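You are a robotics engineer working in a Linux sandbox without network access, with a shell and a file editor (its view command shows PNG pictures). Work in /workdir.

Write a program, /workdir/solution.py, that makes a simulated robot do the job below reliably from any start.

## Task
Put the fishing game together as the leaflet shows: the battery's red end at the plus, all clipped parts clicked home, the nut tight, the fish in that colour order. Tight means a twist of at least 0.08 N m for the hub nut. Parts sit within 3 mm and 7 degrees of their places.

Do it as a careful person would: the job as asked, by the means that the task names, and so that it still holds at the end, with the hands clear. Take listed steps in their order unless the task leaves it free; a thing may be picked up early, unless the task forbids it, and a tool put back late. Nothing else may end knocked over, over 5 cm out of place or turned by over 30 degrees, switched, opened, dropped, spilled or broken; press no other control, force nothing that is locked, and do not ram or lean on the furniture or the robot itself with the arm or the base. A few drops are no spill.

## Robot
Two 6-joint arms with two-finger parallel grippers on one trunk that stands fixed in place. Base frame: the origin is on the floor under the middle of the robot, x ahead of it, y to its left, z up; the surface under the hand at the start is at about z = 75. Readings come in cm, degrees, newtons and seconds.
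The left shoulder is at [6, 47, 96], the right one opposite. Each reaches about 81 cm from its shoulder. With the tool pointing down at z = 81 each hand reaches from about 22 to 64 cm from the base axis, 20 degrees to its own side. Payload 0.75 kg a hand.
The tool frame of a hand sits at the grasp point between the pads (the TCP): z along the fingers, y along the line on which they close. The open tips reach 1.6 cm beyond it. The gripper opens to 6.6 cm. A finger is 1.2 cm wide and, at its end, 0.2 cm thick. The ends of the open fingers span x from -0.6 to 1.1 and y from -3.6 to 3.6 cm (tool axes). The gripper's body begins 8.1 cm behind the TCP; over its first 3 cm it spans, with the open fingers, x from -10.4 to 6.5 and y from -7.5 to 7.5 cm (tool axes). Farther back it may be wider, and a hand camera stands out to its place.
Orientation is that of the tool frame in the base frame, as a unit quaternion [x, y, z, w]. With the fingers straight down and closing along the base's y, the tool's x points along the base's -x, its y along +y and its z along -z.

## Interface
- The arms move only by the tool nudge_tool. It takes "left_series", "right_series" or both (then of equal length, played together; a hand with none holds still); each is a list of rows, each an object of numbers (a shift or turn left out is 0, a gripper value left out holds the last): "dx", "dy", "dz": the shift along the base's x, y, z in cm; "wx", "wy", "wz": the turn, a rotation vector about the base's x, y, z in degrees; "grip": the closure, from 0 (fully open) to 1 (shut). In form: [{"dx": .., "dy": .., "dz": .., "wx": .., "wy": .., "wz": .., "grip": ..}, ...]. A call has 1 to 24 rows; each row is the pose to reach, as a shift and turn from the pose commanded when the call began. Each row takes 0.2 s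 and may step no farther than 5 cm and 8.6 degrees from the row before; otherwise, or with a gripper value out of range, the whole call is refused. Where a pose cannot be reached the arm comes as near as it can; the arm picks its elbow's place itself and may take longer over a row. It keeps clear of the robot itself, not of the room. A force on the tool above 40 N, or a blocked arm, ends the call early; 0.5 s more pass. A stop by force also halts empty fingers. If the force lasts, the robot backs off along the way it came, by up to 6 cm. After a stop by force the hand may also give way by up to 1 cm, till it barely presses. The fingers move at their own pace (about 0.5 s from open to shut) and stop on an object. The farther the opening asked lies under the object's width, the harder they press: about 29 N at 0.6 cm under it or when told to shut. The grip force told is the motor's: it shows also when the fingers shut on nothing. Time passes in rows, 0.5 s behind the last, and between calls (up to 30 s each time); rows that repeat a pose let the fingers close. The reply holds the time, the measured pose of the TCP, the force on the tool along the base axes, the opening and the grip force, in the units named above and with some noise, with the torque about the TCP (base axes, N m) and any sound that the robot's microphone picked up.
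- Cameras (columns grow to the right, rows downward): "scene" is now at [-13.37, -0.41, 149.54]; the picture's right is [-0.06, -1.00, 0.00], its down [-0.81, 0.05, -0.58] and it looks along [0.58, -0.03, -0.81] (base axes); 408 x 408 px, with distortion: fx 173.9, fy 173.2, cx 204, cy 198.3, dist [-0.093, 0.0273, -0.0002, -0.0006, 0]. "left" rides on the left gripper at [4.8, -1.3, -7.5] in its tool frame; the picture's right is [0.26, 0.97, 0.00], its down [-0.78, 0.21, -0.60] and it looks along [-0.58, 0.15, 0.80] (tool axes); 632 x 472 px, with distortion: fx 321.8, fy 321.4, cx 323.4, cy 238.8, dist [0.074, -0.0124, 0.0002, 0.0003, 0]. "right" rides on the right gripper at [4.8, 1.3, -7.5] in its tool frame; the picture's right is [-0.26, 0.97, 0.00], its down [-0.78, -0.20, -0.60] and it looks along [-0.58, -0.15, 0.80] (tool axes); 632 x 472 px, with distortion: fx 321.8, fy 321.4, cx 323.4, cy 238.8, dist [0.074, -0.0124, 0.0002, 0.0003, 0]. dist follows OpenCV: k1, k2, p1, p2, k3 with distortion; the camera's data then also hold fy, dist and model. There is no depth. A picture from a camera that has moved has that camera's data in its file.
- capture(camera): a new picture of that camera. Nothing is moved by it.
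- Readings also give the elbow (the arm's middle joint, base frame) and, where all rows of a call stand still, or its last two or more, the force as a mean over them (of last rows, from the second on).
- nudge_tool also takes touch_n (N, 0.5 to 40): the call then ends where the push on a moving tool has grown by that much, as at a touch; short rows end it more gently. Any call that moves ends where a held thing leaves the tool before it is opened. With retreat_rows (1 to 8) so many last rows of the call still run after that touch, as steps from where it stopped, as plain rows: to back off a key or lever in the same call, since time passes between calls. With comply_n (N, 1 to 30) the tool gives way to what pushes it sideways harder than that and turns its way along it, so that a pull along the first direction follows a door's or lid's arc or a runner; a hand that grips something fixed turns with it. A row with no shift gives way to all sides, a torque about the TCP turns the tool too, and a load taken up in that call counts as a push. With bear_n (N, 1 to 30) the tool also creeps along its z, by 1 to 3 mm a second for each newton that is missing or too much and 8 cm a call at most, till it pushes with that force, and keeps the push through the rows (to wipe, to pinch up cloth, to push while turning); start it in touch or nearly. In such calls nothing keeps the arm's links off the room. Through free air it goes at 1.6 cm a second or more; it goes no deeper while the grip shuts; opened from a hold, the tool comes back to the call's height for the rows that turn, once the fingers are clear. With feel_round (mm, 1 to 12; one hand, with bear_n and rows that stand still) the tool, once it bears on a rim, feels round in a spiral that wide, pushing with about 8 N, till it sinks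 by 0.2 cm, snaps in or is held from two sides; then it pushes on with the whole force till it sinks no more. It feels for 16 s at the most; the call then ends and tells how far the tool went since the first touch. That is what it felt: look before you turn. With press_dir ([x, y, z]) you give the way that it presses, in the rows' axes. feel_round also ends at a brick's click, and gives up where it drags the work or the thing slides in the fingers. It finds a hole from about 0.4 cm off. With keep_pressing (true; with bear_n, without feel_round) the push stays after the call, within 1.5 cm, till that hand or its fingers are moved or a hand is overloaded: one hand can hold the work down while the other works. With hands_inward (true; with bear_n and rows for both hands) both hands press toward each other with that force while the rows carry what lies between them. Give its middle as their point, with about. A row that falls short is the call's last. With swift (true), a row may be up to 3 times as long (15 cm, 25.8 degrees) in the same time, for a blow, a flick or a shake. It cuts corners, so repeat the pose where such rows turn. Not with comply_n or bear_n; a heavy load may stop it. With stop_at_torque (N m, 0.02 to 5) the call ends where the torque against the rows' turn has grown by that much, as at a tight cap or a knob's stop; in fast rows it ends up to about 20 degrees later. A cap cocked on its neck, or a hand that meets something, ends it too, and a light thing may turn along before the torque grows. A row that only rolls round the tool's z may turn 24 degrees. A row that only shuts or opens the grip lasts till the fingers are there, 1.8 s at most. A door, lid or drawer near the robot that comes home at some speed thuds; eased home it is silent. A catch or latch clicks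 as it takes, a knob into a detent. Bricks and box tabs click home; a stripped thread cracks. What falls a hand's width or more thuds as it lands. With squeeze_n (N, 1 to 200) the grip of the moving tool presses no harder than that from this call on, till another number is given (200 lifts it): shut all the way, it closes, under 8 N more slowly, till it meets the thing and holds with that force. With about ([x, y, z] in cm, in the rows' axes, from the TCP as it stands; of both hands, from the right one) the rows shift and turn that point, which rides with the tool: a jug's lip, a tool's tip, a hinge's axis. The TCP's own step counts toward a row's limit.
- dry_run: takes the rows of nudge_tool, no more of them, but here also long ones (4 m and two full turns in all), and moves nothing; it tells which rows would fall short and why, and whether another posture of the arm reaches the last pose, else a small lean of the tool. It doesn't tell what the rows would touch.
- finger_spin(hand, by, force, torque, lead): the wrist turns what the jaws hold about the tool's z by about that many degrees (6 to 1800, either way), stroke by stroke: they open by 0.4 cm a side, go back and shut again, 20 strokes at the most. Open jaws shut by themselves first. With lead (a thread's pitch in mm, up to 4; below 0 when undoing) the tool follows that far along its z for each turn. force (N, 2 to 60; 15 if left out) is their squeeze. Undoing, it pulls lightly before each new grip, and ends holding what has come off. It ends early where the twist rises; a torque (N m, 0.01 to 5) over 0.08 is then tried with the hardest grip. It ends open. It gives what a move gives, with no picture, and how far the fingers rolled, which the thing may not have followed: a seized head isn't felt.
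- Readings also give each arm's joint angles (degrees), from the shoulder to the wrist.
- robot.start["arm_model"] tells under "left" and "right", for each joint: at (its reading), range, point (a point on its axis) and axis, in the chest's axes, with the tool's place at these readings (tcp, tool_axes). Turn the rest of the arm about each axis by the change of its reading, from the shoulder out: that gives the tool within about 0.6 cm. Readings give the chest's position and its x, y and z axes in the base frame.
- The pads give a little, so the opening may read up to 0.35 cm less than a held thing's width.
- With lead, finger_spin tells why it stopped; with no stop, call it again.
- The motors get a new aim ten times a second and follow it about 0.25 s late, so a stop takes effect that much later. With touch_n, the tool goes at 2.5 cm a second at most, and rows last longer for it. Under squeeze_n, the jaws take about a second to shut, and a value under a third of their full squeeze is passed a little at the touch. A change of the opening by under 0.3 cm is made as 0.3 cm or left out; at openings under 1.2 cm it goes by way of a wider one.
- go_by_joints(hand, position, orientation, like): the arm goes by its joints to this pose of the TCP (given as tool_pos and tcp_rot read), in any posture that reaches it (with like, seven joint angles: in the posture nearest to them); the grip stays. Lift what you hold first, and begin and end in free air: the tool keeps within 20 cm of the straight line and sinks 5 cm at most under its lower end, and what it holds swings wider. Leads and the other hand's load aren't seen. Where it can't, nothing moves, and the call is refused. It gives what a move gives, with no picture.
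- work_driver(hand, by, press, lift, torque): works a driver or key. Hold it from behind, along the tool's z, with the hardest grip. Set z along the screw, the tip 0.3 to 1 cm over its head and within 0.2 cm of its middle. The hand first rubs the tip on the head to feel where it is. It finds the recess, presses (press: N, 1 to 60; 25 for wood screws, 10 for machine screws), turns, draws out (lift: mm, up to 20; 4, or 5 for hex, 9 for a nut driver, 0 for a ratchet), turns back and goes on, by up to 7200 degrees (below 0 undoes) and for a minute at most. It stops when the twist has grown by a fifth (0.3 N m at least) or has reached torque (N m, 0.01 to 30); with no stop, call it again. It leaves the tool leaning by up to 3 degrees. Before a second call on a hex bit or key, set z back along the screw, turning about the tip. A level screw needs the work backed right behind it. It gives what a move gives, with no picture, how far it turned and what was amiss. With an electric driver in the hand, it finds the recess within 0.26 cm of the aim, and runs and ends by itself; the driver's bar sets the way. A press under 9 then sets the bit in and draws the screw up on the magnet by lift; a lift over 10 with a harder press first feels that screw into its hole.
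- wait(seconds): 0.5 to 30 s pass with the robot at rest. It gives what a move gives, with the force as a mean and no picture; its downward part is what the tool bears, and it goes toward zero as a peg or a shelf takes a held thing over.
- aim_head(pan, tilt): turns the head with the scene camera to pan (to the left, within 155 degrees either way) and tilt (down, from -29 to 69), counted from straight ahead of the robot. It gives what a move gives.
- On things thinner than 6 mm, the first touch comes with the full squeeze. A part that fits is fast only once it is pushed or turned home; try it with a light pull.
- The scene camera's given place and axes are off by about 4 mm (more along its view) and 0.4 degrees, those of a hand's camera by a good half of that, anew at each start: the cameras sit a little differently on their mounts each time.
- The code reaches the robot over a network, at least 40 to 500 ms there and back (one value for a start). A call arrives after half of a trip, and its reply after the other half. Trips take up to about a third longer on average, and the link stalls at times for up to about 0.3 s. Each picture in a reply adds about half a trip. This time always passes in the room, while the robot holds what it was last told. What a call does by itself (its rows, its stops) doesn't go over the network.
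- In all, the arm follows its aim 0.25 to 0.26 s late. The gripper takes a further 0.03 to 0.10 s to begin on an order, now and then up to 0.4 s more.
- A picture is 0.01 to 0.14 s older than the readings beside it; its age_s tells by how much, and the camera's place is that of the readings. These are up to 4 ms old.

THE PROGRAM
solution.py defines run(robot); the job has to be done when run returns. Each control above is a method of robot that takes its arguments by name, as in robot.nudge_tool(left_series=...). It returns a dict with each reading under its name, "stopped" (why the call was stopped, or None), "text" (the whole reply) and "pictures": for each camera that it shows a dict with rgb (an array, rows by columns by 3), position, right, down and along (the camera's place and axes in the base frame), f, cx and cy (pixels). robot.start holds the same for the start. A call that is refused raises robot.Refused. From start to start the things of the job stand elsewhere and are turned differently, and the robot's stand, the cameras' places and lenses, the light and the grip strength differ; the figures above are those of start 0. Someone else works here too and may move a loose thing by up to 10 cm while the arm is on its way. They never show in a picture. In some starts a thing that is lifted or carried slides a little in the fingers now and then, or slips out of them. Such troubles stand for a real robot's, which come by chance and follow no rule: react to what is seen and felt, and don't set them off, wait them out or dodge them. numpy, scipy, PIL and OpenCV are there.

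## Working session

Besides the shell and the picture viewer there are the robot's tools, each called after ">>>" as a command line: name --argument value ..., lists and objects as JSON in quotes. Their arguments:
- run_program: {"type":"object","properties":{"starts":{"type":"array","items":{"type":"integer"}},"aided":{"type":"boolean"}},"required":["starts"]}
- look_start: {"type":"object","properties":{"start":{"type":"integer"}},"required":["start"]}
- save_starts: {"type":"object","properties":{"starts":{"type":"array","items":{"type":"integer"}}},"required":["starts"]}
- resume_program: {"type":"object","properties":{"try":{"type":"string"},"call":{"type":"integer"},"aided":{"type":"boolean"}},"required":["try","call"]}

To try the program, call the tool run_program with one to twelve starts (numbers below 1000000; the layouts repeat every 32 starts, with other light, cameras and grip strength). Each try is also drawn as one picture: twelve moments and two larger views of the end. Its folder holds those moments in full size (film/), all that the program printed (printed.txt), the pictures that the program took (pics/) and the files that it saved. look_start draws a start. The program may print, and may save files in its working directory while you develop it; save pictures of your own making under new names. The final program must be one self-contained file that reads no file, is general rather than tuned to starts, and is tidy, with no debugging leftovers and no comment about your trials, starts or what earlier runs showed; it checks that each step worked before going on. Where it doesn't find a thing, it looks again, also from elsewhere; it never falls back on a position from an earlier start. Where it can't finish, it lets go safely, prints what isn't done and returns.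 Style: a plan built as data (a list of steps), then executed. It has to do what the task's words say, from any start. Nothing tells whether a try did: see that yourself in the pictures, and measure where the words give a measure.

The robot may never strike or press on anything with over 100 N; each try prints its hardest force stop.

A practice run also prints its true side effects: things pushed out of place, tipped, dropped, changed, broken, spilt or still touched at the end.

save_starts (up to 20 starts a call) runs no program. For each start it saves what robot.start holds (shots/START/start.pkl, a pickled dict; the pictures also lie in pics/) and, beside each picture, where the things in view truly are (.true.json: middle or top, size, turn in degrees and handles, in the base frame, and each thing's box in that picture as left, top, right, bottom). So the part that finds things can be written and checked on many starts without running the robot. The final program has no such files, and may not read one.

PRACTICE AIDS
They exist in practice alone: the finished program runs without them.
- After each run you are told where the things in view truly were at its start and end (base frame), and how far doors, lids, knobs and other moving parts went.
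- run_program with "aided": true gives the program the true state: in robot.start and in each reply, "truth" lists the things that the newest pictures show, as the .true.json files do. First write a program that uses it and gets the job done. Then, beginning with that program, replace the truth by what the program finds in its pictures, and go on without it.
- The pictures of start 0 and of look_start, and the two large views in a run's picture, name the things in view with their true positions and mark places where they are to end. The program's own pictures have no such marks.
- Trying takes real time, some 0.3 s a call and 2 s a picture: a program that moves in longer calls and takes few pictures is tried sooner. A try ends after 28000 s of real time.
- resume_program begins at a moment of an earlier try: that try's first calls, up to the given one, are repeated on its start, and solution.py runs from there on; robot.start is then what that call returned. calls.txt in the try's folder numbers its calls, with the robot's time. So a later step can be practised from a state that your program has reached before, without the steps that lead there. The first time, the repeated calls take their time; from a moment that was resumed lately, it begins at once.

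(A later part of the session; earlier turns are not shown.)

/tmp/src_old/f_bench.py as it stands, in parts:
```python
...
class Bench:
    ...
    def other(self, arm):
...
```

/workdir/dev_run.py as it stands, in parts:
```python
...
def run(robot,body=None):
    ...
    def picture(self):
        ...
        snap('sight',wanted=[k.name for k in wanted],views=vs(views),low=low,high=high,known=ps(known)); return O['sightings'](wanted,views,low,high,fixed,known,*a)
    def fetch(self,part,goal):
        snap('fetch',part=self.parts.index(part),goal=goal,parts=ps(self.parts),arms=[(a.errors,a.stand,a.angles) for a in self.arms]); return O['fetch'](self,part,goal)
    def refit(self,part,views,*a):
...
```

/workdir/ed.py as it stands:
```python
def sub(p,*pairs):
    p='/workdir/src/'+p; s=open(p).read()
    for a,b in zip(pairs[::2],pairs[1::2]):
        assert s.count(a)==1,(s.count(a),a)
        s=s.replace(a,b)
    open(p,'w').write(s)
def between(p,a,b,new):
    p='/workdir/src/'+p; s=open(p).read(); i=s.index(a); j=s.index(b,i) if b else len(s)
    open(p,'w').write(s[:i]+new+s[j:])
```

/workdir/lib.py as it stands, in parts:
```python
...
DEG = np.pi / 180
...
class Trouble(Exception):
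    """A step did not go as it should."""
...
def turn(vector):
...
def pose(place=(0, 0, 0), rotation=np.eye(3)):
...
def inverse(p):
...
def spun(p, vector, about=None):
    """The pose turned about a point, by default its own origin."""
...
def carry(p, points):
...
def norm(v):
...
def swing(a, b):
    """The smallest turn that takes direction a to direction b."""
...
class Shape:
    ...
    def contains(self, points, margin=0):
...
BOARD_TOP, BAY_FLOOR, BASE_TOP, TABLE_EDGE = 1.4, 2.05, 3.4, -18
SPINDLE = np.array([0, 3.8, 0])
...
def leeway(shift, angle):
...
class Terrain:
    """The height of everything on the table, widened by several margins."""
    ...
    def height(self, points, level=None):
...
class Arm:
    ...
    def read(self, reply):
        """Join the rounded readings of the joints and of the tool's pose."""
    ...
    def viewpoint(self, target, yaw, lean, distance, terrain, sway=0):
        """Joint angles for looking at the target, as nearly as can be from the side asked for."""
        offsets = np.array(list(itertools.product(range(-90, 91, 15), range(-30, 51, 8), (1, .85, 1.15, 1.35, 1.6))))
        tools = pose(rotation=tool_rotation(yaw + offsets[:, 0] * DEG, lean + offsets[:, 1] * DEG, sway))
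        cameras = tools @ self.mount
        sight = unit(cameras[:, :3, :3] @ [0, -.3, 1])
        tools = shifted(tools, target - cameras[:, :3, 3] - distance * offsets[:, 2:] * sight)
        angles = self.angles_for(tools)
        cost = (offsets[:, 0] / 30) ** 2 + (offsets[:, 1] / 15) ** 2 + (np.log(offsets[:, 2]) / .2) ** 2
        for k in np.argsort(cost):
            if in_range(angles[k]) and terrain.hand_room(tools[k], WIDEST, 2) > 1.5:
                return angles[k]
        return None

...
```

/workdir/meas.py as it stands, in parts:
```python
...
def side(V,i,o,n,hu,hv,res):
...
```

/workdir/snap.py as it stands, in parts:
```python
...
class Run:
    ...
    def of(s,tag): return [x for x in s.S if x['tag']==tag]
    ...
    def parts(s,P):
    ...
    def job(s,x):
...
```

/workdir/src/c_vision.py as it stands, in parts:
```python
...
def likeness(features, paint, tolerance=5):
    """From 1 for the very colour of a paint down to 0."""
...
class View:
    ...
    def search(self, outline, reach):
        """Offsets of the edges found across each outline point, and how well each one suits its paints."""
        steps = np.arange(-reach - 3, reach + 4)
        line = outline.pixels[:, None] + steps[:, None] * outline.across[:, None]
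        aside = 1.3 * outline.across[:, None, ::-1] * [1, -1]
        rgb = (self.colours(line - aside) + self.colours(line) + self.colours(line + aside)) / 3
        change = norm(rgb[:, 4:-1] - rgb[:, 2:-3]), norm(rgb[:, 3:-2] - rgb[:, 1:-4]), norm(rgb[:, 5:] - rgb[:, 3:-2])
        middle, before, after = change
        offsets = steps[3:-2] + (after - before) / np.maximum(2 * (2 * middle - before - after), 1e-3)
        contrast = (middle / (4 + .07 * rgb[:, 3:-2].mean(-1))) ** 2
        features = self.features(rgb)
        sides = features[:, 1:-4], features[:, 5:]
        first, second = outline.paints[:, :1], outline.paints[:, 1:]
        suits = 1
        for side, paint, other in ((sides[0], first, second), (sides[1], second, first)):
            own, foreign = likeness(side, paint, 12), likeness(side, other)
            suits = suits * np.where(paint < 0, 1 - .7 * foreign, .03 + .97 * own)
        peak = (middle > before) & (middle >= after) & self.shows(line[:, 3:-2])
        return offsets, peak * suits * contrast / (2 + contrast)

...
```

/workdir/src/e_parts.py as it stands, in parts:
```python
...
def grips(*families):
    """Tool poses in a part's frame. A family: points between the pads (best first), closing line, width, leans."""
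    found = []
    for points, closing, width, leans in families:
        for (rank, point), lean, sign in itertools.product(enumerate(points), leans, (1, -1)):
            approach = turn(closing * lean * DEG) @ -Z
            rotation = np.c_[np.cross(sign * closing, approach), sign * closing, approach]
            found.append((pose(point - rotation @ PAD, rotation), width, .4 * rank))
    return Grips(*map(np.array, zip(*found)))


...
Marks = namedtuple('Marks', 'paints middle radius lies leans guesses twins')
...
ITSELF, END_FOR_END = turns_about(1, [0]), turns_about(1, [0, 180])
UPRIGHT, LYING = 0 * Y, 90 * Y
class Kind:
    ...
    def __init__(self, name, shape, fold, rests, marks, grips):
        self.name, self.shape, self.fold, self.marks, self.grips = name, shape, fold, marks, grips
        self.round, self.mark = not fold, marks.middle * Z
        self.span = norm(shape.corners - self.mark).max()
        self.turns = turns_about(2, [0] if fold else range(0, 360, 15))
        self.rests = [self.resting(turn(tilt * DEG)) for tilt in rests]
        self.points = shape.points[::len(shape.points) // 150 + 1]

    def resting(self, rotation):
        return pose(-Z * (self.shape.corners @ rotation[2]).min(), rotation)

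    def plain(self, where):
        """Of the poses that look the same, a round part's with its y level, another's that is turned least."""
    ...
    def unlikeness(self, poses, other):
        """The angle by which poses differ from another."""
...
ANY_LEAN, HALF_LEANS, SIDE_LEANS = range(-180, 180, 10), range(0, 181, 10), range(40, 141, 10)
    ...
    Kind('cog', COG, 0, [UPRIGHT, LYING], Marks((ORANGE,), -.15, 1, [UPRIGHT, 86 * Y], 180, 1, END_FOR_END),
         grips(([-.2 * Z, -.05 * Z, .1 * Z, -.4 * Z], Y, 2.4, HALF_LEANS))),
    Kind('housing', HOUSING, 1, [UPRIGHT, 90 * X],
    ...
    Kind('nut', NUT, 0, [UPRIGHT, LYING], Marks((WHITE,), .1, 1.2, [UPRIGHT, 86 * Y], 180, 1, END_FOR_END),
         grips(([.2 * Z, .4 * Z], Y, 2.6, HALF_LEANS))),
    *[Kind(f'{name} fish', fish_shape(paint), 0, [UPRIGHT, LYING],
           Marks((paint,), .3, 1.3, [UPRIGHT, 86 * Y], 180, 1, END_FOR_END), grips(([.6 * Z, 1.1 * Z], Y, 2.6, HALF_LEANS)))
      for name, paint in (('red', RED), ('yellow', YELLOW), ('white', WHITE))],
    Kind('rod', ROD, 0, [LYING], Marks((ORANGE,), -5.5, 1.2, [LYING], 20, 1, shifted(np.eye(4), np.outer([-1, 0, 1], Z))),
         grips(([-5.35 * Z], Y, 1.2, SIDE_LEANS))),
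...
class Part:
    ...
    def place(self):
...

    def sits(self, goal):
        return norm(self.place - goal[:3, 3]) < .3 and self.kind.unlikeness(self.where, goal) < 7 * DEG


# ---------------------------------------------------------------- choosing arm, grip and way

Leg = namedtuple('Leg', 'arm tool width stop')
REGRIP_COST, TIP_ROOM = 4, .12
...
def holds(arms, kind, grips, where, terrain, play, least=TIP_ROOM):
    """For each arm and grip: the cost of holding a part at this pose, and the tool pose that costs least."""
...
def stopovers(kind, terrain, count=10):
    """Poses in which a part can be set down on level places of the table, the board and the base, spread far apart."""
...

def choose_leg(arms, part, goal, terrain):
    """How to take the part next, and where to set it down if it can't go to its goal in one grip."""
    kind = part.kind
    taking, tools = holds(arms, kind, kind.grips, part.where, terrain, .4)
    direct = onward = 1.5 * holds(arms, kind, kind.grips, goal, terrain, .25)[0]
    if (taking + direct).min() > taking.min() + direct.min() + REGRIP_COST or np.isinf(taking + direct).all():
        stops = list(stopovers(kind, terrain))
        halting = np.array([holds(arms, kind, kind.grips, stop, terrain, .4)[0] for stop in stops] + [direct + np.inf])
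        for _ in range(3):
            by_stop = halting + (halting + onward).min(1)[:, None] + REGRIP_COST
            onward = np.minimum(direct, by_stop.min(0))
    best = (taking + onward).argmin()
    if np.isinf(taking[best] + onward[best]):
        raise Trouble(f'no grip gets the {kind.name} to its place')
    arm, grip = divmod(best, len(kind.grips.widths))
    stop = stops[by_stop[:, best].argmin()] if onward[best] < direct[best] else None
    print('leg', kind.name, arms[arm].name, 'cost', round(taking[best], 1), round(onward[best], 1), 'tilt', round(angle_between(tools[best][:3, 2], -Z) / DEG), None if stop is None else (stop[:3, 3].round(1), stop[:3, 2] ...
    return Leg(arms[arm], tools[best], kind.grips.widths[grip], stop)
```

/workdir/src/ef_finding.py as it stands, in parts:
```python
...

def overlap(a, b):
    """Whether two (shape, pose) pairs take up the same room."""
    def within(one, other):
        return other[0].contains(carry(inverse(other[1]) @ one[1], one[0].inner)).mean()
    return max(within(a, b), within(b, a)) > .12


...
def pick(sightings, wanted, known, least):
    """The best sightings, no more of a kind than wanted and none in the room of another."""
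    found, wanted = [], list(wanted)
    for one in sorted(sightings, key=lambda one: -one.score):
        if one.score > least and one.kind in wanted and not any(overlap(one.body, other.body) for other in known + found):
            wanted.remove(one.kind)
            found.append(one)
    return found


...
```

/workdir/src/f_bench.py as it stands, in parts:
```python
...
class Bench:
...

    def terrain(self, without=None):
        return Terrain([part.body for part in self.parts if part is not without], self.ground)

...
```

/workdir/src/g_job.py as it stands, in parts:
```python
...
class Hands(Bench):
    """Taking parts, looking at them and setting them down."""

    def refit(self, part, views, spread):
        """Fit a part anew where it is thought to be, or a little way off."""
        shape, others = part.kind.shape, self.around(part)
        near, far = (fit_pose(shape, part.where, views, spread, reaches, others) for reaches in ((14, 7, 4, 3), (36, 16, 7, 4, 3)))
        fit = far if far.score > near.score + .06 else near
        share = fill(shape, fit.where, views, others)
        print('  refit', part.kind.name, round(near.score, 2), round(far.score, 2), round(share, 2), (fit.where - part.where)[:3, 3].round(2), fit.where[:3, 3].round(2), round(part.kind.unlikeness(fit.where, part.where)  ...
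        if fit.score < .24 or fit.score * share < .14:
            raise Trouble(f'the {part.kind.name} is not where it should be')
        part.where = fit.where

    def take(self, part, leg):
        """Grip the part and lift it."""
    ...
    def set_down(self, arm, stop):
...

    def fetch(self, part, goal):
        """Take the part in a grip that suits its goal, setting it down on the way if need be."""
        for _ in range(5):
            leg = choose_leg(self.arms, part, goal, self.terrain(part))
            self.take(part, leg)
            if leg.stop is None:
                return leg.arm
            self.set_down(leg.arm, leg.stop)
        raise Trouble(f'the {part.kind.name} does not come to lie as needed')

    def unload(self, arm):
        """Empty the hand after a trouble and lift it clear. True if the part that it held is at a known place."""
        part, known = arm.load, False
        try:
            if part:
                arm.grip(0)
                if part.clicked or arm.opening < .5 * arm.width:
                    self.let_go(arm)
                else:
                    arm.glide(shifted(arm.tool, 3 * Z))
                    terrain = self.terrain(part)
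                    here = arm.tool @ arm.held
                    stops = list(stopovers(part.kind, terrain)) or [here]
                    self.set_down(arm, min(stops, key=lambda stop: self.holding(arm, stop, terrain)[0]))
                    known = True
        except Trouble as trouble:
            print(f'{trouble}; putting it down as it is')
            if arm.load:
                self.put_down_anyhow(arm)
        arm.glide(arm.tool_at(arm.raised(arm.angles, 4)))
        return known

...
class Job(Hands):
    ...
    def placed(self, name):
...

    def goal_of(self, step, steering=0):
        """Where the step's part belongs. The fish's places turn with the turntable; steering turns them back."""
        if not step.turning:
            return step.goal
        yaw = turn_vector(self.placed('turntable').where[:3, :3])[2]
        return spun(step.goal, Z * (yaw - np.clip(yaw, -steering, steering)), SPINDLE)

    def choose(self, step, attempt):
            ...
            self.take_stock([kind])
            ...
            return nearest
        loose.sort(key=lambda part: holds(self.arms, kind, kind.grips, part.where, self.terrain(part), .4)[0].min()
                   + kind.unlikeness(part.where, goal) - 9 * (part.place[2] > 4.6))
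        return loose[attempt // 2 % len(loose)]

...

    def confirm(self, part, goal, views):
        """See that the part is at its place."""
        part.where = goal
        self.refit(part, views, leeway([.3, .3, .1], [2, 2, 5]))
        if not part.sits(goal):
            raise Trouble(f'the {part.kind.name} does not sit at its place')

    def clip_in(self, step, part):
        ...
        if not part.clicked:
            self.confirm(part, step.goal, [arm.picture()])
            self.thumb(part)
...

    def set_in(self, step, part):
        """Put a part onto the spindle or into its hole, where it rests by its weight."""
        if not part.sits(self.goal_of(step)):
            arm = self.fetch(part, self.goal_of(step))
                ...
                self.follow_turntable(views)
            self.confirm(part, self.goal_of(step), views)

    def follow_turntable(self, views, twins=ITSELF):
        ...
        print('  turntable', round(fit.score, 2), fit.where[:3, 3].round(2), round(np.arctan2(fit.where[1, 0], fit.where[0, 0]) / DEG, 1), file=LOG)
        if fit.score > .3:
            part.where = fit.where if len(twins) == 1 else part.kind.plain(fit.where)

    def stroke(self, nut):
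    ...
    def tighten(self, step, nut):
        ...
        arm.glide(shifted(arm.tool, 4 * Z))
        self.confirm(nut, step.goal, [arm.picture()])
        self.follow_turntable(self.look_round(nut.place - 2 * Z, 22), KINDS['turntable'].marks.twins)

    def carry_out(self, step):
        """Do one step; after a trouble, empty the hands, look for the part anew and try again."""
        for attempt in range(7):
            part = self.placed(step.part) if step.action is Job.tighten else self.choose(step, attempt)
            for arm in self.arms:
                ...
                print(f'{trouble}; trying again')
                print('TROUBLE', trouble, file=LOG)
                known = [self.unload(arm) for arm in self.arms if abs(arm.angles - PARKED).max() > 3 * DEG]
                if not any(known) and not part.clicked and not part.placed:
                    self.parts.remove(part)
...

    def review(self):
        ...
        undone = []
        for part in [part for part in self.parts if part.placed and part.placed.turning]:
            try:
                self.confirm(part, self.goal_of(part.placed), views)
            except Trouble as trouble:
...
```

View /workdir/runs/032_start20/shots0.png

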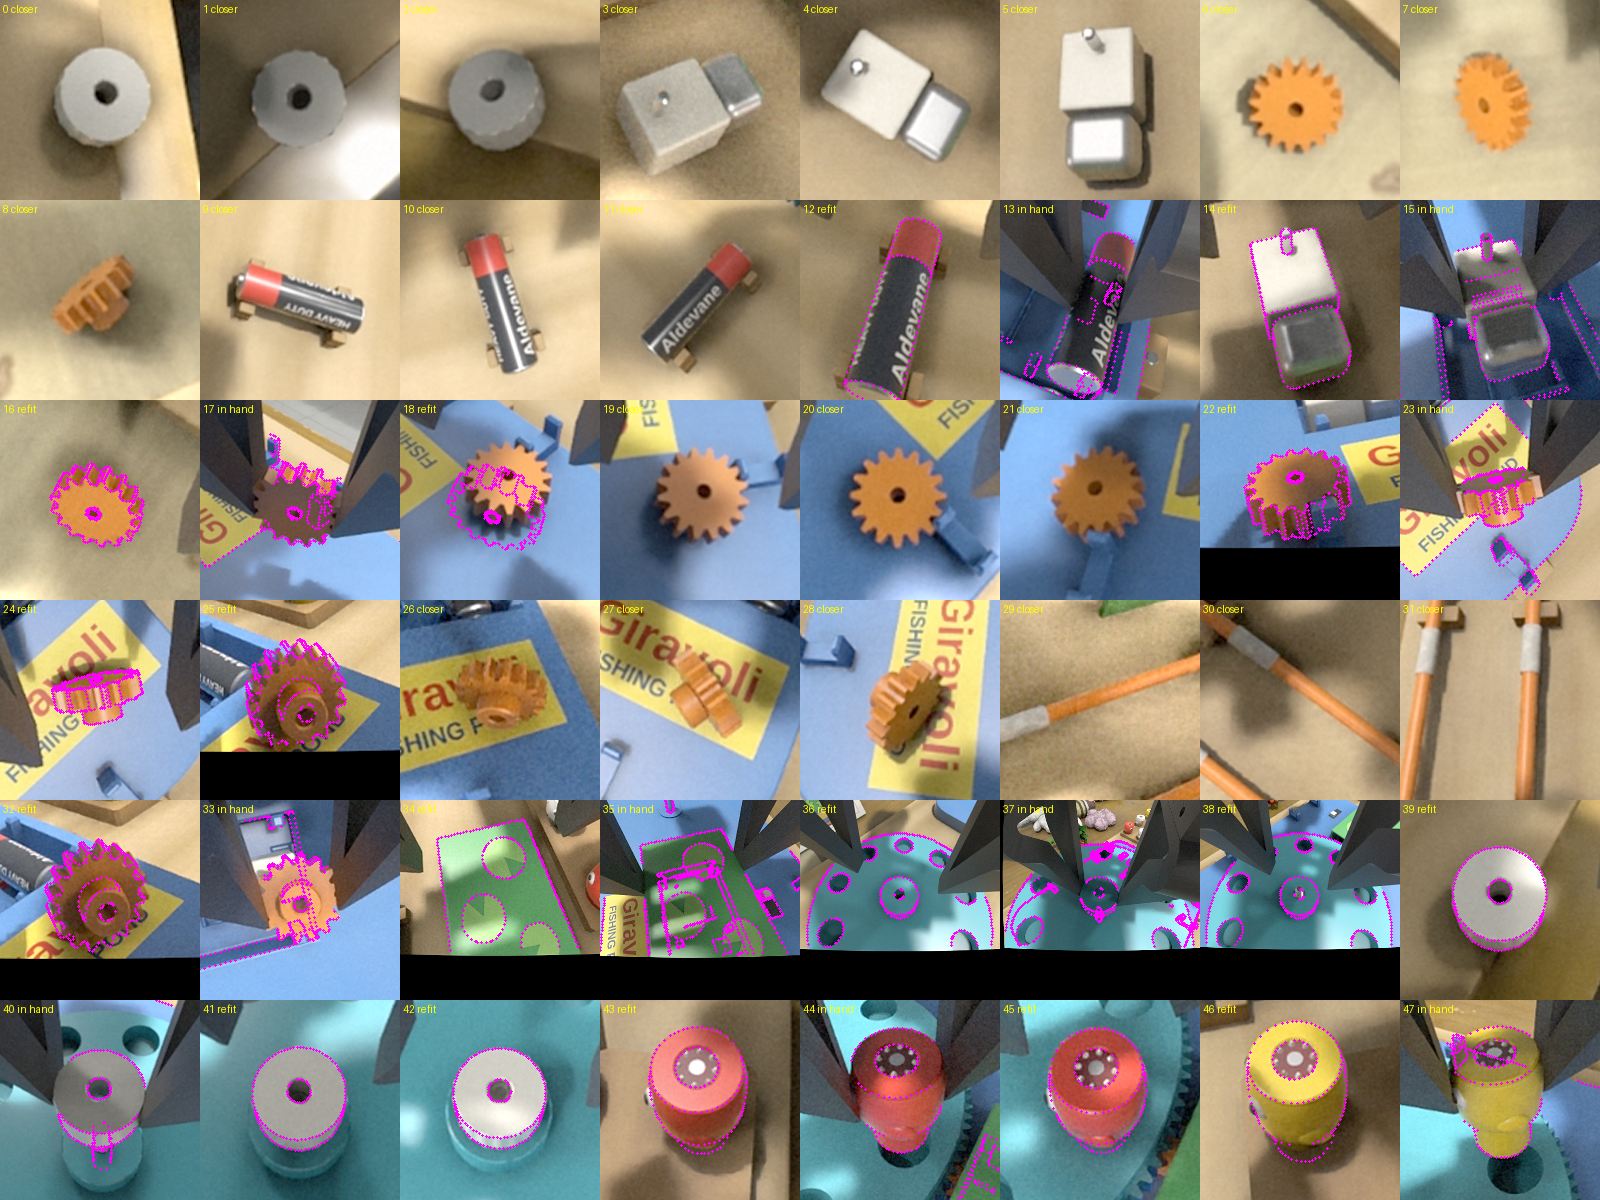

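```bash
cd /workdir; cat > e1.py <<'EOF'
from ed import *
sub('c_vision.py',
"""            own, foreign = likeness(side, paint, 12), likeness(side, other)
""","""            glare = .6 * np.clip((side[..., 2] - 5.1) / .25, 0, 1)
            own, foreign = np.maximum(likeness(side, paint, 12), glare), likeness(side, other)
""")
sub('e_parts.py',
"approach = turn(closing * lean * DEG) @ -Z","approach = turn(closing * lean * DEG) @ -(X if closing[2] else Z)",
"range(0, 360, 15))\n        self.rests","np.arange(0, 360, 7.5))\n        self.rests",
"""        return pose(-Z * (self.shape.corners @ rotation[2]).min(), rotation)""",
"""        \"\"\"Its pose on level ground, where the first two of its solids bear it.\"\"\"
        return pose(-Z * min((solid.corners @ rotation[2]).min() for solid in self.shape.solids[:2]), rotation)""",
"grips(([-.2 * Z, -.05 * Z, .1 * Z, -.4 * Z], Y, 2.4, HALF_LEANS))),","grips(([-.2 * Z, -.05 * Z, .1 * Z, -.4 * Z], Y, 2.4, HALF_LEANS), ([0 * Z], Z, 1.2, [0]))),",
"grips(([.2 * Z, .4 * Z], Y, 2.6, HALF_LEANS))),","grips(([.2 * Z, .4 * Z], Y, 2.6, HALF_LEANS), ([0 * Z], Z, 1.4, [0]))),",
"""           Marks((paint,), .3, 1.3, [UPRIGHT, 86 * Y], 180, 1, END_FOR_END), grips(([.6 * Z, 1.1 * Z], Y, 2.6, HALF_LEANS)))
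""","""           Marks((paint,), .3, 1.3, [UPRIGHT, 86 * Y], 180, 1, END_FOR_END),
           grips(([.6 * Z, 1.1 * Z], Y, 2.6, HALF_LEANS), ([.04 * Z], Z, 3.5, [0])))
""",
"Leg = namedtuple('Leg', 'arm tool width stop')","Leg = namedtuple('Leg', 'arm grip tool width stop')",
'''def choose_leg(arms, part, goal, terrain):
    """How to take the part next, and where to set it down if it can't go to its goal in one grip."""
    kind = part.kind
    taking, tools = holds(arms, kind, kind.grips, part.where, terrain, .4)
''','''def choose_leg(arms, part, goal, terrain, failed=()):
    """How to take the part next, and where to set it down if it can't go to its goal in one grip; None if there is no
    way. Grips like those that have failed count for worse."""
    kind = part.kind
    taking, tools = holds(arms, kind, kind.grips, part.where, terrain, .4)
    for grip in failed:
        taking += np.tile(1.5 * (norm(gap(kind.grips.tools, grip)[:, 3:]) < 25 * DEG), len(arms))
''',
"        raise Trouble(f'no grip gets the {kind.name} to its place')","        return None",
"return Leg(arms[arm], tools[best], kind.grips.widths[grip], stop)","return Leg(arms[arm], kind.grips.tools[grip], tools[best], kind.grips.widths[grip], stop)",
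)
sub('ef_finding.py',
'''def overlap(a, b):
    """Whether two (shape, pose) pairs take up the same room."""
    def within(one, other):
        return other[0].contains(carry(inverse(other[1]) @ one[1], one[0].inner)).mean()
    return max(within(a, b), within(b, a)) > .12
''','''def overlap(a, b):
    """Whether two parts take up the same room. One that is in place has openings for others."""
    def within(one, other):
        return other.kind.shape.contains(carry(inverse(other.where) @ one.where, one.kind.shape.inner)).mean()
    return max(within(a, b), within(b, a)) > (.4 if a.placed or b.placed else .12)
''',"overlap(one.body, other.body)","overlap(one, other)")
print(open('/workdir/src/g_job.py').read().count('Trouble'))
EOF
python3 e1.py
```

```text
16
```

```bash
cd /workdir; cat > e2.py <<'EOF'
from ed import *
sub('g_job.py',
"if fit.score < .24 or fit.score * share < .14:","if fit.score < .22 or fit.score * (share + .4) < .2:",
'''    """Taking parts, looking at them and setting them down."""
''','''    """Taking parts, looking at them and setting them down."""
    last_grips, failed_grips = (), ()
''')
between('g_job.py','    def fetch(self','    def unload(','''    def fetch(self, part, goal, clearing=True):
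        """Take the part in a grip that suits its goal, setting it down on the way if need be."""
        for _ in range(6):
            leg = choose_leg(self.arms, part, goal, self.terrain(part), self.failed_grips)
            if leg:
                self.last_grips = leg.grip,
                self.take(part, leg)
                if leg.stop is None:
                    return leg.arm
                self.set_down(leg.arm, leg.stop)
            elif not (clearing and self.make_room(part, goal)):
                break
        raise Trouble(f'no grip gets the {part.kind.name} to its place')

    def make_room(self, part, goal):
        """Move a loose part aside that keeps the fingers from this one. False if there is none."""
        for other in sorted(self.parts, key=lambda other: other.kind.span):
            if other is part or other.placed or norm(other.place - part.place) > 6 + other.kind.span:
                continue
            terrain = self.terrain(other)
            stops = [stop for stop in stopovers(other.kind, terrain)
                     if terrain.height(stop[:3, 3]) < BAY_FLOOR and norm(stop[:3, 3] - part.place) > 7 + other.kind.span]
            if stops and choose_leg(self.arms, part, goal, self.terrain(part, other)):
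                stop = min(stops, key=lambda stop: self.effort(other, stop) + 4 * other.kind.unlikeness(stop, other.where))
                self.set_down(self.fetch(other, stop, False), stop)
                return True
        return False

    def effort(self, part, where):
        """The cost of the handiest grip on the part at a pose."""
        return holds(self.arms, part.kind, part.kind.grips, where, self.terrain(part), .4)[0].min()

''')
sub('g_job.py',
"""        loose.sort(key=lambda part: holds(self.arms, kind, kind.grips, part.where, self.terrain(part), .4)[0].min()
                   + kind.unlikeness(part.where, goal) - 9 * (part.place[2] > 4.6))
""","""        loose.sort(key=lambda part: self.effort(part, part.where) + kind.unlikeness(part.where, goal) - 9 * (part.place[2] > 4.6))
""",
'''    def confirm(self, part, goal, views):
        """See that the part is at its place."""
        part.where = goal
        self.refit(part, views, leeway([.3, .3, .1], [2, 2, 5]))
        if not part.sits(goal):
''','''    def sits(self, part, step):
        """Whether the part is at its place. A fish's place may have turned a little farther than is known."""
        goal = self.goal_of(step)
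        if step.turning:
            angle = swing((goal[:3, 3] - SPINDLE) * [1, 1, 0], (part.place - SPINDLE) * [1, 1, 0])
            goal = spun(goal, angle.clip(-12 * DEG, 12 * DEG), SPINDLE)
        return norm(part.place - goal[:3, 3]) < .3 and part.kind.unlikeness(part.where, goal) < 7 * DEG

    def confirm(self, part, step, views):
        """See that the part is at its place."""
        part.where = self.goal_of(step)
        self.refit(part, views, leeway([.3, .3, .1], [2, 2, 5]))
        if not self.sits(part, step):
''',
"self.confirm(part, step.goal, [arm.picture()])","self.confirm(part, step, [arm.picture()])",
"if not part.sits(self.goal_of(step)):","if not self.sits(part, step):",
"self.confirm(part, self.goal_of(step), views)","self.confirm(part, step, views)",
"self.confirm(nut, step.goal, [arm.picture()])","self.confirm(nut, step, [arm.picture()])",
"self.confirm(part, self.goal_of(part.placed), views)","self.confirm(part, part.placed, views)",
"""        if fit.score > .3:
            part.where = fit.where if len(twins) == 1 else part.kind.plain(fit.where)
""","""        if fit.score > .22:
            part.where = fit.where if len(twins) == 1 else part.kind.plain(fit.where)
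            for fish in self.fish():
                fish.where = self.goal_of(fish.placed)
""",
"""    def goal_of(self""","""    def fish(self):
        return [part for part in self.parts if part.placed and part.placed.turning]

    def goal_of(self""",
"for part in [part for part in self.parts if part.placed and part.placed.turning]:","for part in self.fish():",
"""        for attempt in range(7):
""","""        self.failed_grips = ()
        for attempt in range(7):
            self.last_grips = ()
""",
"""                print('TROUBLE', trouble, file=LOG)
                known""","""                print('TROUBLE', trouble, file=LOG)
                self.failed_grips += self.last_grips
                known""")
sub('e_parts.py','''
    def sits(self, goal):
        return norm(self.place - goal[:3, 3]) < .3 and self.kind.unlikeness(self.where, goal) < 7 * DEG
''','')
sub('f_bench.py','''    def terrain(self, without=None):
        return Terrain([part.body for part in self.parts if part is not without], self.ground)''','''    def terrain(self, *without):
        return Terrain([part.body for part in self.parts if part not in without], self.ground)''')
EOF
python3 e2.py; sed -i "s/def fetch(self,part,goal):/def fetch(self,part,goal,*a):/; s/return O\['fetch'\](self,part,goal)/return O['fetch'](self,part,goal,*a)/" dev_run.py; python3 build.py; python3 t34.py | head -12; cat > t36.py <<'EOF'
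from snap import *
for r in sys.argv[1:]:
    R=Run(r)
    for x in R.of('fetch'):
        j=R.job(x); part=j.parts[x['part']]; t=time.time(); leg=choose_leg(j.arms,part,x['goal'],j.terrain(part)); print('   ',part.kind.name,round(time.time()-t,1),leg and leg.width)
EOF
python3 t36.py 032_start5 | head -50
```

```text
[[  0.009   0.894   0.448  16.207]
 [ -0.018   0.448  -0.894 -17.586]
 [ -1.     -0.      0.021   1.248]
 [  0.      0.      0.      1.   ]] [('rod', array([-10. , -25. ,   2.6])), ('yellow fish', array([ 16.1, -33.5,   1.7])), ('rod', array([-13.6, -25. ,   2.5])), ('white fish', array([ 11. , -24.6,   3.1])), ('red fish', array([ 16.2, -17.6,   1.2]))]
690 [81  0] [13  7  1]
23 [ 0.35  0.15 -0.92] [-0.45  0.89 -0.02] [0.6 inf] [ 0.74  0.74 -3.45] 0.74
30 [ 0.46  0.21 -0.87] [-0.45  0.89 -0.02] [ 0. inf] [0.65 0.2  0.17] 0.65
30 [ 0.46  0.21 -0.87] [ 0.45 -0.89  0.02] [1.8 inf] [ 0.53  0.53 -0.03] 0.53
38 [ 0.55  0.26 -0.79] [-0.45  0.89 -0.02] [0.6 inf] [ 0.45 -0.36 -0.36] 0.45
24 [ 0.27  0.31 -0.91] [0.82 0.42 0.38] [0.3 inf] [ 0.21 -0.11 -1.06] 0.21
38 [ 0.55  0.26 -0.79] [ 0.45 -0.89  0.02] [ 2. inf] [ 0.19 -0.51 -0.54] 0.19
29 [ 0.18  0.45 -0.87] [-0.82 -0.42 -0.38] [0.7 inf] [ 0.14 -0.38 -1.41] 0.14
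leg battery left cost 0.8 2.0 tilt 22 None
    battery 0.1 1.4
leg motor right cost 0.4 0.7 tilt 19 None
    motor 0.1 2.2
leg cog left cost 3.0 1.9 tilt 41 None
    cog 0.2 2.4
leg housing right cost 2.4 1.4 tilt 9 None
    housing 0.1 5.9
leg turntable left cost 0.0 0.0 tilt 0 None
    turntable 0.1 3.2
leg nut left cost 0.4 2.7 tilt 17 None
    nut 0.1 2.6
leg red fish right cost 0.4 0.7 tilt 20 None
    red fish 0.1 2.6
leg yellow fish right cost 1.4 2.1 tilt 30 None
    yellow fish 0.1 2.6
leg white fish right cost 0.0 4.3 tilt 0 (array([-6. , -5. ,  5.1]), array([0., 0., 1.]))
    white fish 2.9 2.6
leg red fish right cost 0.0 4.0 tilt 1 (array([-6. , -5. ,  5.1]), array([0., 0., 1.]))
    red fish 2.9 2.6
leg yellow fish right cost 0.0 4.0 tilt 1 (array([-6. , -5. ,  5.1]), array([0., 0., 1.]))
    yellow fish 2.9 2.6
leg white fish right cost 0.0 4.0 tilt 1 (array([-6. , -5. ,  5.1]), array([0., 0., 1.]))
    white fish 2.8 2.6
leg red fish right cost 1.0 9.4 tilt 30 (array([ -2. , -23. ,   2.7]), array([-0., -1.,  0.]))
    red fish 2.8 3.5
leg red fish right cost 2.7 9.4 tilt 23 (array([ -2. , -23. ,   2.7]), array([-0., -1.,  0.]))
    red fish 2.8 3.5
leg red fish right cost 1.0 9.4 tilt 30 (array([ -2. , -23. ,   2.7]), array([-0., -1.,  0.]))
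    red fish 2.9 3.5
leg red fish right cost 2.5 9.4 tilt 30 (array([ -2. , -23. ,   2.7]), array([-0., -1.,  0.]))
    red fish 2.8 3.5
leg red fish right cost 2.5 9.4 tilt 30 (array([ -2. , -23. ,   2.7]), array([-0., -1.,  0.]))
    red fish 2.8 3.5
leg red fish right cost 2.5 9.4 tilt 30 (array([ -2. , -23. ,   2.7]), array([-0., -1.,  0.]))
    red fish 2.9 3.5
leg red fish right cost 2.5 9.4 tilt 30 (array([ -2. , -23. ,   2.7]), array([-0., -1.,  0.]))
    red fish 2.8 3.5
```

>>> run_program --starts '[32,37,50,1,3,4,7,10]' --aided true

```text
start 32: the program ran to its end; ended at 1464 s after 695 calls; force stops 0; side effects: none; picture: runs/033_start32/film.png
truly, at the start (base frame, cm): pond turntable middle [45.3, 20.5, 77.8], turned -90.0 degrees; red fish middle [47.9, -29.6, 78.1], turned -90.0 degrees; yellow fish middle [35.1, -23.4, 78.1], turned -68.0 degrees; white fish middle [61.1, -31.3, 76.7], turned -10.0 degrees; red fish middle [43.5, -35.2, 78.1], turned -90.0 degrees; yellow fish middle [47.9, -35.2, 78.1], turned -90.0 degrees; white fish middle [43.5, -29.6, 78.1], turned -90.0 degrees; red fish middle [52.3, -24.0, 78.1], turned -90.0 degrees; yellow fish middle [56.2, -38.1, 76.7], turned 159.0 degrees; white fish middle [47.9, -24.0, 78.1], turned -90.0 degrees; game battery middle [31.3, 20.0, 77.6], turned -90.0 degrees; geared motor middle [49.4, -41.7, 76.7], turned 105.0 degrees; motor housing middle [37.5, -34.0, 77.4], turned -90.0 degrees; hub nut middle [24.8, 1.2, 76.3], turned -85.0 degrees; fishing rod middle [31.3, -30.0, 77.5], turned -90.0 degrees; fishing rod middle [27.7, -30.0, 77.5], turned -90.0 degrees
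truly, at the end (base frame, cm): pond turntable middle [41.3, -1.3, 80.0], turned -89.0 degrees; red fish middle [36.1, 1.6, 80.6], turned -174.0 degrees; yellow fish middle [45.1, -5.7, 80.6], turned -178.0 degrees; white fish middle [37.4, -6.0, 80.6], turned 40.0 degrees; red fish middle [41.3, -7.2, 80.6], turned -134.0 degrees; yellow fish middle [43.2, 4.5, 80.6], turned -144.0 degrees; white fish middle [39.0, 4.3, 80.6], turned -134.0 degrees; red fish middle [46.3, 1.8, 80.6], turned 172.0 degrees; yellow fish middle [35.3, -2.4, 80.6], turned 143.0 degrees; white fish middle [47.2, -2.2, 80.6], turned -125.0 degrees; geared motor middle [41.3, -11.9, 78.4], turned -90.0 degrees; drive cog middle [41.3, -10.4, 79.4], turned 165.0 degrees; motor housing middle [41.3, -13.8, 79.4], turned -90.0 degrees; hub nut middle [41.3, -1.3, 82.1], turned 129.0 degrees; fishing rod middle [50.5, -6.0, 79.6], turned -90.0 degrees; fishing rod middle [32.1, -6.1, 79.6], turned -90.0 degrees
The fishing game is put together.

start 37: the program ran to its end; ended at 1372 s after 689 calls; force stops 0; side effects: none; picture: runs/033_start37/film.png
truly, at the start (base frame, cm): pond turntable middle [50.3, 30.5, 77.8], turned -90.0 degrees; red fish middle [52.9, -19.6, 78.1], turned -90.0 degrees; yellow fish middle [47.3, -11.5, 78.1], turned -153.0 degrees; white fish middle [57.3, -19.6, 78.1], turned -90.0 degrees; red fish middle [48.5, -25.2, 78.1], turned -90.0 degrees; yellow fish middle [52.9, -25.2, 78.1], turned -90.0 degrees; white fish middle [48.5, -19.6, 78.1], turned -90.0 degrees; red fish middle [62.5, -12.7, 76.2], turned 27.0 degrees; yellow fish middle [62.4, -28.5, 76.7], turned -104.0 degrees; white fish middle [52.9, -14.0, 78.1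], turned -90.0 degrees; game battery middle [36.3, 30.0, 77.6], turned -90.0 degrees; geared motor middle [42.7, -14.0, 77.7], turned -90.0 degrees; motor housing middle [42.5, -24.0, 77.4], turned -90.0 degrees; hub nut middle [30.1, 16.1, 76.3], turned 156.0 degrees; fishing rod middle [36.3, -20.0, 77.5], turned -90.0 degrees; fishing rod middle [32.7, -20.0, 77.5], turned -90.0 degrees
truly, at the end (base frame, cm): pond turntable middle [46.3, 8.7, 80.0], turned -90.0 degrees; red fish middle [46.4, 2.8, 80.6], turned -104.0 degrees; yellow fish middle [48.4, 14.4, 80.6], turned -32.0 degrees; white fish middle [44.2, 14.5, 80.6], turned 167.0 degrees; red fish middle [51.5, 11.6, 80.6], turned 50.0 degrees; yellow fish middle [50.2, 4.1, 80.6], turned 163.0 degrees; white fish middle [52.3, 7.6, 80.6], turned -48.0 degrees; red fish middle [41.2, 11.8, 80.6], turned 116.0 degrees; yellow fish middle [40.5, 7.7, 80.6], turned -28.0 degrees; white fish middle [42.3, 4.1, 80.6], turned -20.0 degrees; drive cog middle [46.3, -0.4, 79.4], turned -7.0 degrees; motor housing middle [46.3, -3.8, 79.4], turned -90.0 degrees; hub nut middle [46.3, 8.8, 82.1], turned -10.0 degrees; fishing rod middle [55.5, 3.9, 79.6], turned -90.0 degrees; fishing rod middle [37.1, 4.0, 79.6], turned -90.0 degrees
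The fishing game is put together.

start 50: the program ran to its end; ended at 1213 s after 652 calls; force stops 0; side effects: none; picture: runs/033_start50/film.png
truly, at the start (base frame, cm): pond turntable middle [40.3, 30.5, 77.8], turned -90.0 degrees; red fish middle [42.9, -19.6, 78.1], turned -90.0 degrees; yellow fish middle [38.5, -14.0, 78.1], turned -90.0 degrees; white fish middle [47.3, -19.6, 78.1], turned -90.0 degrees; red fish middle [38.5, -25.2, 78.1], turned -90.0 degrees; yellow fish middle [42.9, -25.2, 78.1], turned -90.0 degrees; white fish middle [38.5, -19.6, 78.1], turned -90.0 degrees; red fish middle [47.3, -14.0, 78.1], turned -90.0 degrees; yellow fish middle [59.7, -25.1, 76.2], turned -85.0 degrees; white fish middle [42.9, -14.0, 78.1], turned -90.0 degrees; game battery middle [26.3, 30.0, 77.6], turned -90.0 degrees; geared motor middle [31.3, -15.1, 77.5], turned -106.0 degrees; drive cog middle [29.3, 35.1, 77.0], turned -11.0 degrees; motor housing middle [32.5, -24.0, 77.4], turned -90.0 degrees; hub nut middle [22.4, 16.4, 77.1], turned 105.0 degrees; fishing rod middle [26.3, -20.0, 77.5], turned -90.0 degrees
truly, at the end (base frame, cm): pond turntable middle [36.3, 8.8, 80.0], turned -92.0 degrees; red fish middle [31.3, 11.9, 80.6], turned -43.0 degrees; yellow fish middle [40.0, 4.1, 80.6], turned -84.0 degrees; white fish middle [34.4, 14.5, 80.6], turned 163.0 degrees; red fish middle [41.5, 11.5, 80.6], turned -142.0 degrees; yellow fish middle [38.6, 14.3, 80.6], turned 75.0 degrees; white fish middle [42.2, 7.6, 80.6], turned -29.0 degrees; red fish middle [36.1, 2.9, 80.6], turned 163.0 degrees; yellow fish middle [30.3, 7.9, 80.6], turned 128.0 degrees; white fish middle [32.3, 4.4, 80.6], turned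 -171.0 degrees; drive cog middle [36.3, -0.3, 79.4], turned -7.0 degrees; motor housing middle [36.3, -3.8, 79.4], turned -90.0 degrees; hub nut middle [36.3, 8.8, 82.1], turned -111.0 degrees; fishing rod middle [45.5, 4.0, 79.6], turned -90.0 degrees; fishing rod middle [27.1, 4.0, 79.6], turned -90.0 degrees
the yellow fish is not where it should be; trying again
The fishing game is put together.

start 1: the program ran to its end; ended at 1561 s after 787 calls; force stops 0; side effects: none; picture: runs/033_start1/film.png
truly, at the start (base frame, cm): pond turntable middle [45.3, 35.5, 77.8], turned -90.0 degrees; red fish middle [47.9, -14.6, 78.1], turned -90.0 degrees; yellow fish middle [43.5, -9.0, 78.1], turned -90.0 degrees; white fish middle [52.3, -14.6, 78.1], turned -90.0 degrees; red fish middle [43.3, -23.4, 78.1], turned -83.0 degrees; yellow fish middle [47.9, -20.2, 78.1], turned -90.0 degrees; white fish middle [43.5, -14.6, 78.1], turned -90.0 degrees; red fish middle [52.3, -9.0, 78.1], turned -90.0 degrees; yellow fish middle [52.5, -22.8, 78.1], turned -172.0 degrees; white fish middle [47.9, -9.0, 78.1], turned -90.0 degrees; game battery middle [31.3, 35.0, 77.6], turned -90.0 degrees; geared motor middle [37.7, -9.0, 77.7], turned -90.0 degrees; drive cog middle [30.2, 38.9, 77.0], turned 46.0 degrees; motor housing middle [37.5, -19.0, 77.4], turned -90.0 degrees; hub nut middle [24.9, 24.3, 76.1], turned 73.0 degrees; fishing rod middle [31.3, -15.0, 77.5], turned -90.0 degrees
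truly, at the end (base frame, cm): pond turntable middle [41.3, 13.8, 80.0], turned -90.0 degrees; red fish middle [46.5, 16.8, 80.6], turned 17.0 degrees; yellow fish middle [45.1, 9.3, 80.6], turned -20.0 degrees; white fish middle [39.2, 19.4, 80.6], turned -145.0 degrees; red fish middle [41.3, 7.8, 80.6], turned 4.0 degrees; yellow fish middle [35.4, 12.9, 80.6], turned 177.0 degrees; white fish middle [37.5, 9.2, 80.6], turned -33.0 degrees; red fish middle [36.1, 16.7, 80.6], turned 176.0 degrees; yellow fish middle [43.2, 19.5, 80.6], turned -178.0 degrees; white fish middle [47.3, 12.8, 80.6], turned 175.0 degrees; drive cog middle [41.3, 4.7, 79.4], turned -105.0 degrees; motor housing middle [41.3, 1.3, 79.4], turned -90.0 degrees; hub nut middle [41.3, 13.8, 82.1], turned -105.0 degrees; fishing rod middle [50.5, 9.0, 79.6], turned -90.0 degrees; fishing rod middle [32.1, 9.0, 79.6], turned -90.0 degrees
The fishing game is put together.

start 3: the program ran to its end; ended at 1448 s after 799 calls; force stops 0; side effects: none; picture: runs/033_start3/film.png
truly, at the start (base frame, cm): pond turntable middle [60.3, 15.5, 77.8], turned -90.0 degrees; red fish middle [62.9, -34.6, 78.1], turned -90.0 degrees; yellow fish middle [53.2, -26.9, 78.1], turned -23.0 degrees; white fish middle [67.3, -34.6, 78.1], turned -90.0 degrees; red fish middle [58.5, -40.2, 78.1], turned -90.0 degrees; yellow fish middle [62.9, -40.2, 78.1], turned -90.0 degrees; white fish middle [58.5, -34.6, 78.1], turned -90.0 degrees; red fish middle [67.3, -29.0, 78.1], turned -90.0 degrees; yellow fish middle [68.9, -43.1, 78.1], turned 29.0 degrees; white fish middle [62.9, -29.0, 78.1], turned -90.0 degrees; game battery middle [46.3, 15.0, 77.6], turned -90.0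 degrees; geared motor middle [42.3, -22.6, 77.5], turned -155.0 degrees; motor housing middle [52.5, -39.0, 77.4], turned -90.0 degrees; hub nut middle [42.5, 5.8, 77.1], turned -139.0 degrees; fishing rod middle [46.3, -35.0, 77.5], turned -90.0 degrees; fishing rod middle [42.7, -35.0, 77.5], turned -90.0 degrees
truly, at the end (base frame, cm): pond turntable middle [56.3, -6.2, 80.0], turned -90.0 degrees; red fish middle [61.5, -3.3, 80.6], turned -148.0 degrees; white fish middle [52.4, -10.8, 80.6], turned -166.0 degrees; red fish middle [56.4, -12.2, 80.6], turned 37.0 degrees; yellow fish middle [60.3, -10.8, 80.6], turned -152.0 degrees; white fish middle [62.3, -7.3, 80.6], turned 26.0 degrees; red fish middle [51.1, -3.3, 80.6], turned -69.0 degrees; yellow fish middle [50.3, -7.4, 80.6], turned 16.0 degrees; motor housing middle [56.3, -18.8, 79.4], turned -90.0 degrees; hub nut middle [56.3, -6.2, 82.1], turned -41.0 degrees; fishing rod middle [65.5, -11.1, 79.6], turned -90.0 degrees; fishing rod middle [47.1, -11.0, 79.6], turned -90.0 degrees
truly, parts that move: rear wheels turns from 0 (shut) to 360 (open) degrees: 0 at the start, 0 to 0 on the way, 0 at the end; front wheels turns from 0 (shut) to 360 (open) degrees: 0 at the start, 0 to 0 on the way, 0 at the end; drive stick turns from 0 (shut) to 25 (open) degrees: -0 at the start, -0 to -0 on the way, -0 at the end; light button slides from 0 (shut) to 3 (open) mm: -0 at the start, -0 to -0 on the way, -0 at the end
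the nut is not where it should be; trying again
The fishing game is put together.

start 4: the program ran to its end; ended at 1697 s after 790 calls; force stops 0; side effects: none; picture: runs/033_start4/film.png
truly, at the start (base frame, cm): pond turntable middle [55.3, 25.5, 77.8], turned -90.0 degrees; red fish middle [57.9, -24.6, 78.1], turned -90.0 degrees; yellow fish middle [53.5, -19.0, 78.1], turned -90.0 degrees; white fish middle [62.3, -24.6, 78.1], turned -90.0 degrees; red fish middle [53.5, -30.2, 78.1], turned -90.0 degrees; yellow fish middle [57.8, -33.9, 78.1], turned -121.0 degrees; white fish middle [53.5, -24.6, 78.1], turned -90.0 degrees; red fish middle [62.3, -19.0, 78.1], turned -90.0 degrees; yellow fish middle [68.2, -33.6, 76.7], turned 110.0 degrees; white fish middle [57.9, -19.0, 78.1], turned -90.0 degrees; game battery middle [41.3, 25.0, 77.6], turned -90.0 degrees; geared motor middle [47.2, -20.1, 77.5], turned 6.0 degrees; motor housing middle [47.5, -29.0, 77.4], turned -90.0 degrees; hub nut middle [35.0, 15.6, 76.1], turned -150.0 degrees; fishing rod middle [41.3, -25.0, 77.5], turned -90.0 degrees; fishing rod middle [37.7, -25.0, 77.5], turned -90.0 degrees
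truly, at the end (base frame, cm): pond turntable middle [51.3, 3.8, 80.0], turned -89.0 degrees; red fish middle [51.4, -2.3, 80.6], turned -174.0 degrees; yellow fish middle [53.2, 9.5, 80.6], turned 89.0 degrees; white fish middle [47.5, -0.8, 80.6], turned -103.0 degrees; red fish middle [56.5, 6.8, 80.6], turned 18.0 degrees; yellow fish middle [55.2, -0.8, 80.6], turned 140.0 degrees; white fish middle [57.3, 2.7, 80.6], turned 127.0 degrees; red fish middle [46.1, 6.8, 80.6], turned -131.0 degrees; yellow fish middle [45.4, 2.7, 80.6], turned 134.0 degrees; white fish middle [49.2, 9.3, 80.6], turned 59.0 degrees; geared motor middle [51.3, -6.8, 78.4], turned -91.0 degrees; drive cog middle [51.3, -5.4, 79.4], turned 4.0 degrees; motor housing middle [51.3, -8.8, 79.4], turned -90.0 degrees; hub nut middle [51.3, 3.8, 82.1], turned 9.0 degrees; fishing rod middle [42.1, -1.1, 79.6], turned -90.0 degrees; fishing rod middle [60.5, -1.0, 79.6], turned -90.0 degrees
The fishing game is put together.

start 7: the program ran to its end; ended at 1708 s after 1028 calls; force stops 0; side effects: none; picture: runs/033_start7/film.png
truly, at the start (base frame, cm): pond turntable middle [55.3, 25.5, 77.8], turned -90.0 degrees; red fish middle [57.9, -24.6, 78.1], turned -90.0 degrees; yellow fish middle [53.0, -16.5, 78.1], turned 70.0 degrees; white fish middle [62.3, -24.6, 78.1], turned -90.0 degrees; red fish middle [53.5, -30.2, 78.1], turned -90.0 degrees; yellow fish middle [57.9, -30.2, 78.1], turned -90.0 degrees; white fish middle [46.0, -20.6, 78.1], turned -170.0 degrees; red fish middle [62.3, -19.0, 78.1], turned -90.0 degrees; yellow fish middle [67.8, -31.1, 76.2], turned -83.0 degrees; white fish middle [57.5, -16.4, 78.1], turned -5.0 degrees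; game battery middle [41.3, 25.0, 77.6], turned -90.0 degrees; geared motor middle [49.7, -37.8, 77.0], turned 104.0 degrees; drive cog middle [40.5, 38.8, 75.6], turned -153.0 degrees; motor housing middle [47.5, -29.0, 77.4], turned -90.0 degrees; hub nut middle [38.6, 21.0, 77.1], turned -179.0 degrees; fishing rod middle [41.3, -25.0, 77.5], turned -90.0 degrees
truly, at the end (base frame, cm): pond turntable middle [51.6, 4.2, 80.0], turned -9.0 degrees; red fish middle [51.9, -1.9, 80.6], turned -65.0 degrees; yellow fish middle [55.7, -0.4, 80.6], turned 30.0 degrees; white fish middle [49.4, 9.9, 80.6], turned -78.0 degrees; red fish middle [56.8, 7.3, 80.6], turned -112.0 degrees; yellow fish middle [53.6, 9.8, 80.6], turned 37.0 degrees; white fish middle [57.4, 3.2, 80.6], turned 149.0 degrees; red fish middle [46.4, 6.9, 80.6], turned -121.0 degrees; yellow fish middle [45.7, 3.1, 80.6], turned -150.0 degrees; white fish middle [47.9, -0.5, 80.6], turned 51.0 degrees; geared motor middle [51.6, -6.4, 78.5], turned -90.0 degrees; drive cog middle [51.6, -5.0, 79.5], turned -113.0 degrees; motor housing middle [51.6, -8.4, 79.4], turned -90.0 degrees; hub nut middle [51.6, 4.1, 82.1], turned -152.0 degrees; fishing rod middle [42.4, -0.7, 79.6], turned -90.0 degrees; fishing rod middle [60.8, -0.6, 79.6], turned -90.0 degrees
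the left arm stopped in row 5 (left hand): the held thing left the tool; the commanded pose is now the measured one; trying again
the turntable does not go in; trying again
the fingers do not get down round the turntable; trying again
the turntable does not go in; trying again
the turntable is not where it should be; putting it down as it is
The fishing game is put together.

start 10: the program ran to its end; ended at 1224 s after 640 calls; force stops 0; side effects: none; picture: runs/033_start10/film.png
truly, at the start (base frame, cm): pond turntable middle [40.3, 20.5, 77.8], turned -90.0 degrees; red fish middle [42.9, -29.6, 78.1], turned -90.0 degrees; yellow fish middle [38.5, -24.0, 78.1], turned -90.0 degrees; white fish middle [47.3, -29.6, 78.1], turned -90.0 degrees; red fish middle [38.5, -35.2, 78.1], turned -90.0 degrees; yellow fish middle [42.9, -35.2, 78.1], turned -90.0 degrees; white fish middle [38.5, -29.6, 78.1], turned -90.0 degrees; red fish middle [47.3, -24.0, 78.1], turned -90.0 degrees; yellow fish middle [55.8, -37.2, 76.7], turned 167.0 degrees; white fish middle [42.9, -24.0, 78.1], turned -90.0 degrees; game battery middle [26.3, 20.0, 77.6], turned -90.0 degrees; geared motor middle [43.5, -43.8, 76.3], turned 178.0 degrees; drive cog middle [22.6, 27.7, 77.0], turned -131.0 degrees; motor housing middle [32.5, -34.0, 77.4], turned -90.0 degrees; hub nut middle [28.6, 12.6, 77.1], turned -124.0 degrees; fishing rod middle [26.3, -30.0, 77.5], turned -90.0 degrees
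truly, at the end (base frame, cm): pond turntable middle [36.3, -1.1, 80.0], turned -91.0 degrees; red fish middle [31.2, 2.0, 80.6], turned -106.0 degrees; yellow fish middle [40.1, -5.8, 80.6], turned 70.0 degrees; white fish middle [32.5, -5.7, 80.6], turned -45.0 degrees; red fish middle [36.3, -7.2, 80.6], turned -173.0 degrees; yellow fish middle [38.4, 4.4, 80.6], turned -171.0 degrees; white fish middle [42.3, -2.2, 80.6], turned 175.0 degrees; red fish middle [41.6, 1.8, 80.6], turned 142.0 degrees; yellow fish middle [30.3, -2.1, 80.6], turned 3.0 degrees; white fish middle [34.3, 4.4, 80.6], turned 139.0 degrees; geared motor middle [36.3, -11.8, 78.4], turned -90.0 degrees; drive cog middle [36.3, -10.3, 79.4], turned -35.0 degrees; motor housing middle [36.3, -13.8, 79.4], turned -90.0 degrees; hub nut middle [36.3, -1.2, 82.1], turned 80.0 degrees; fishing rod middle [45.5, -6.0, 79.6], turned -90.0 degrees; fishing rod middle [27.1, -6.0, 79.6], turned -90.0 degrees
The fishing game is put together.
```

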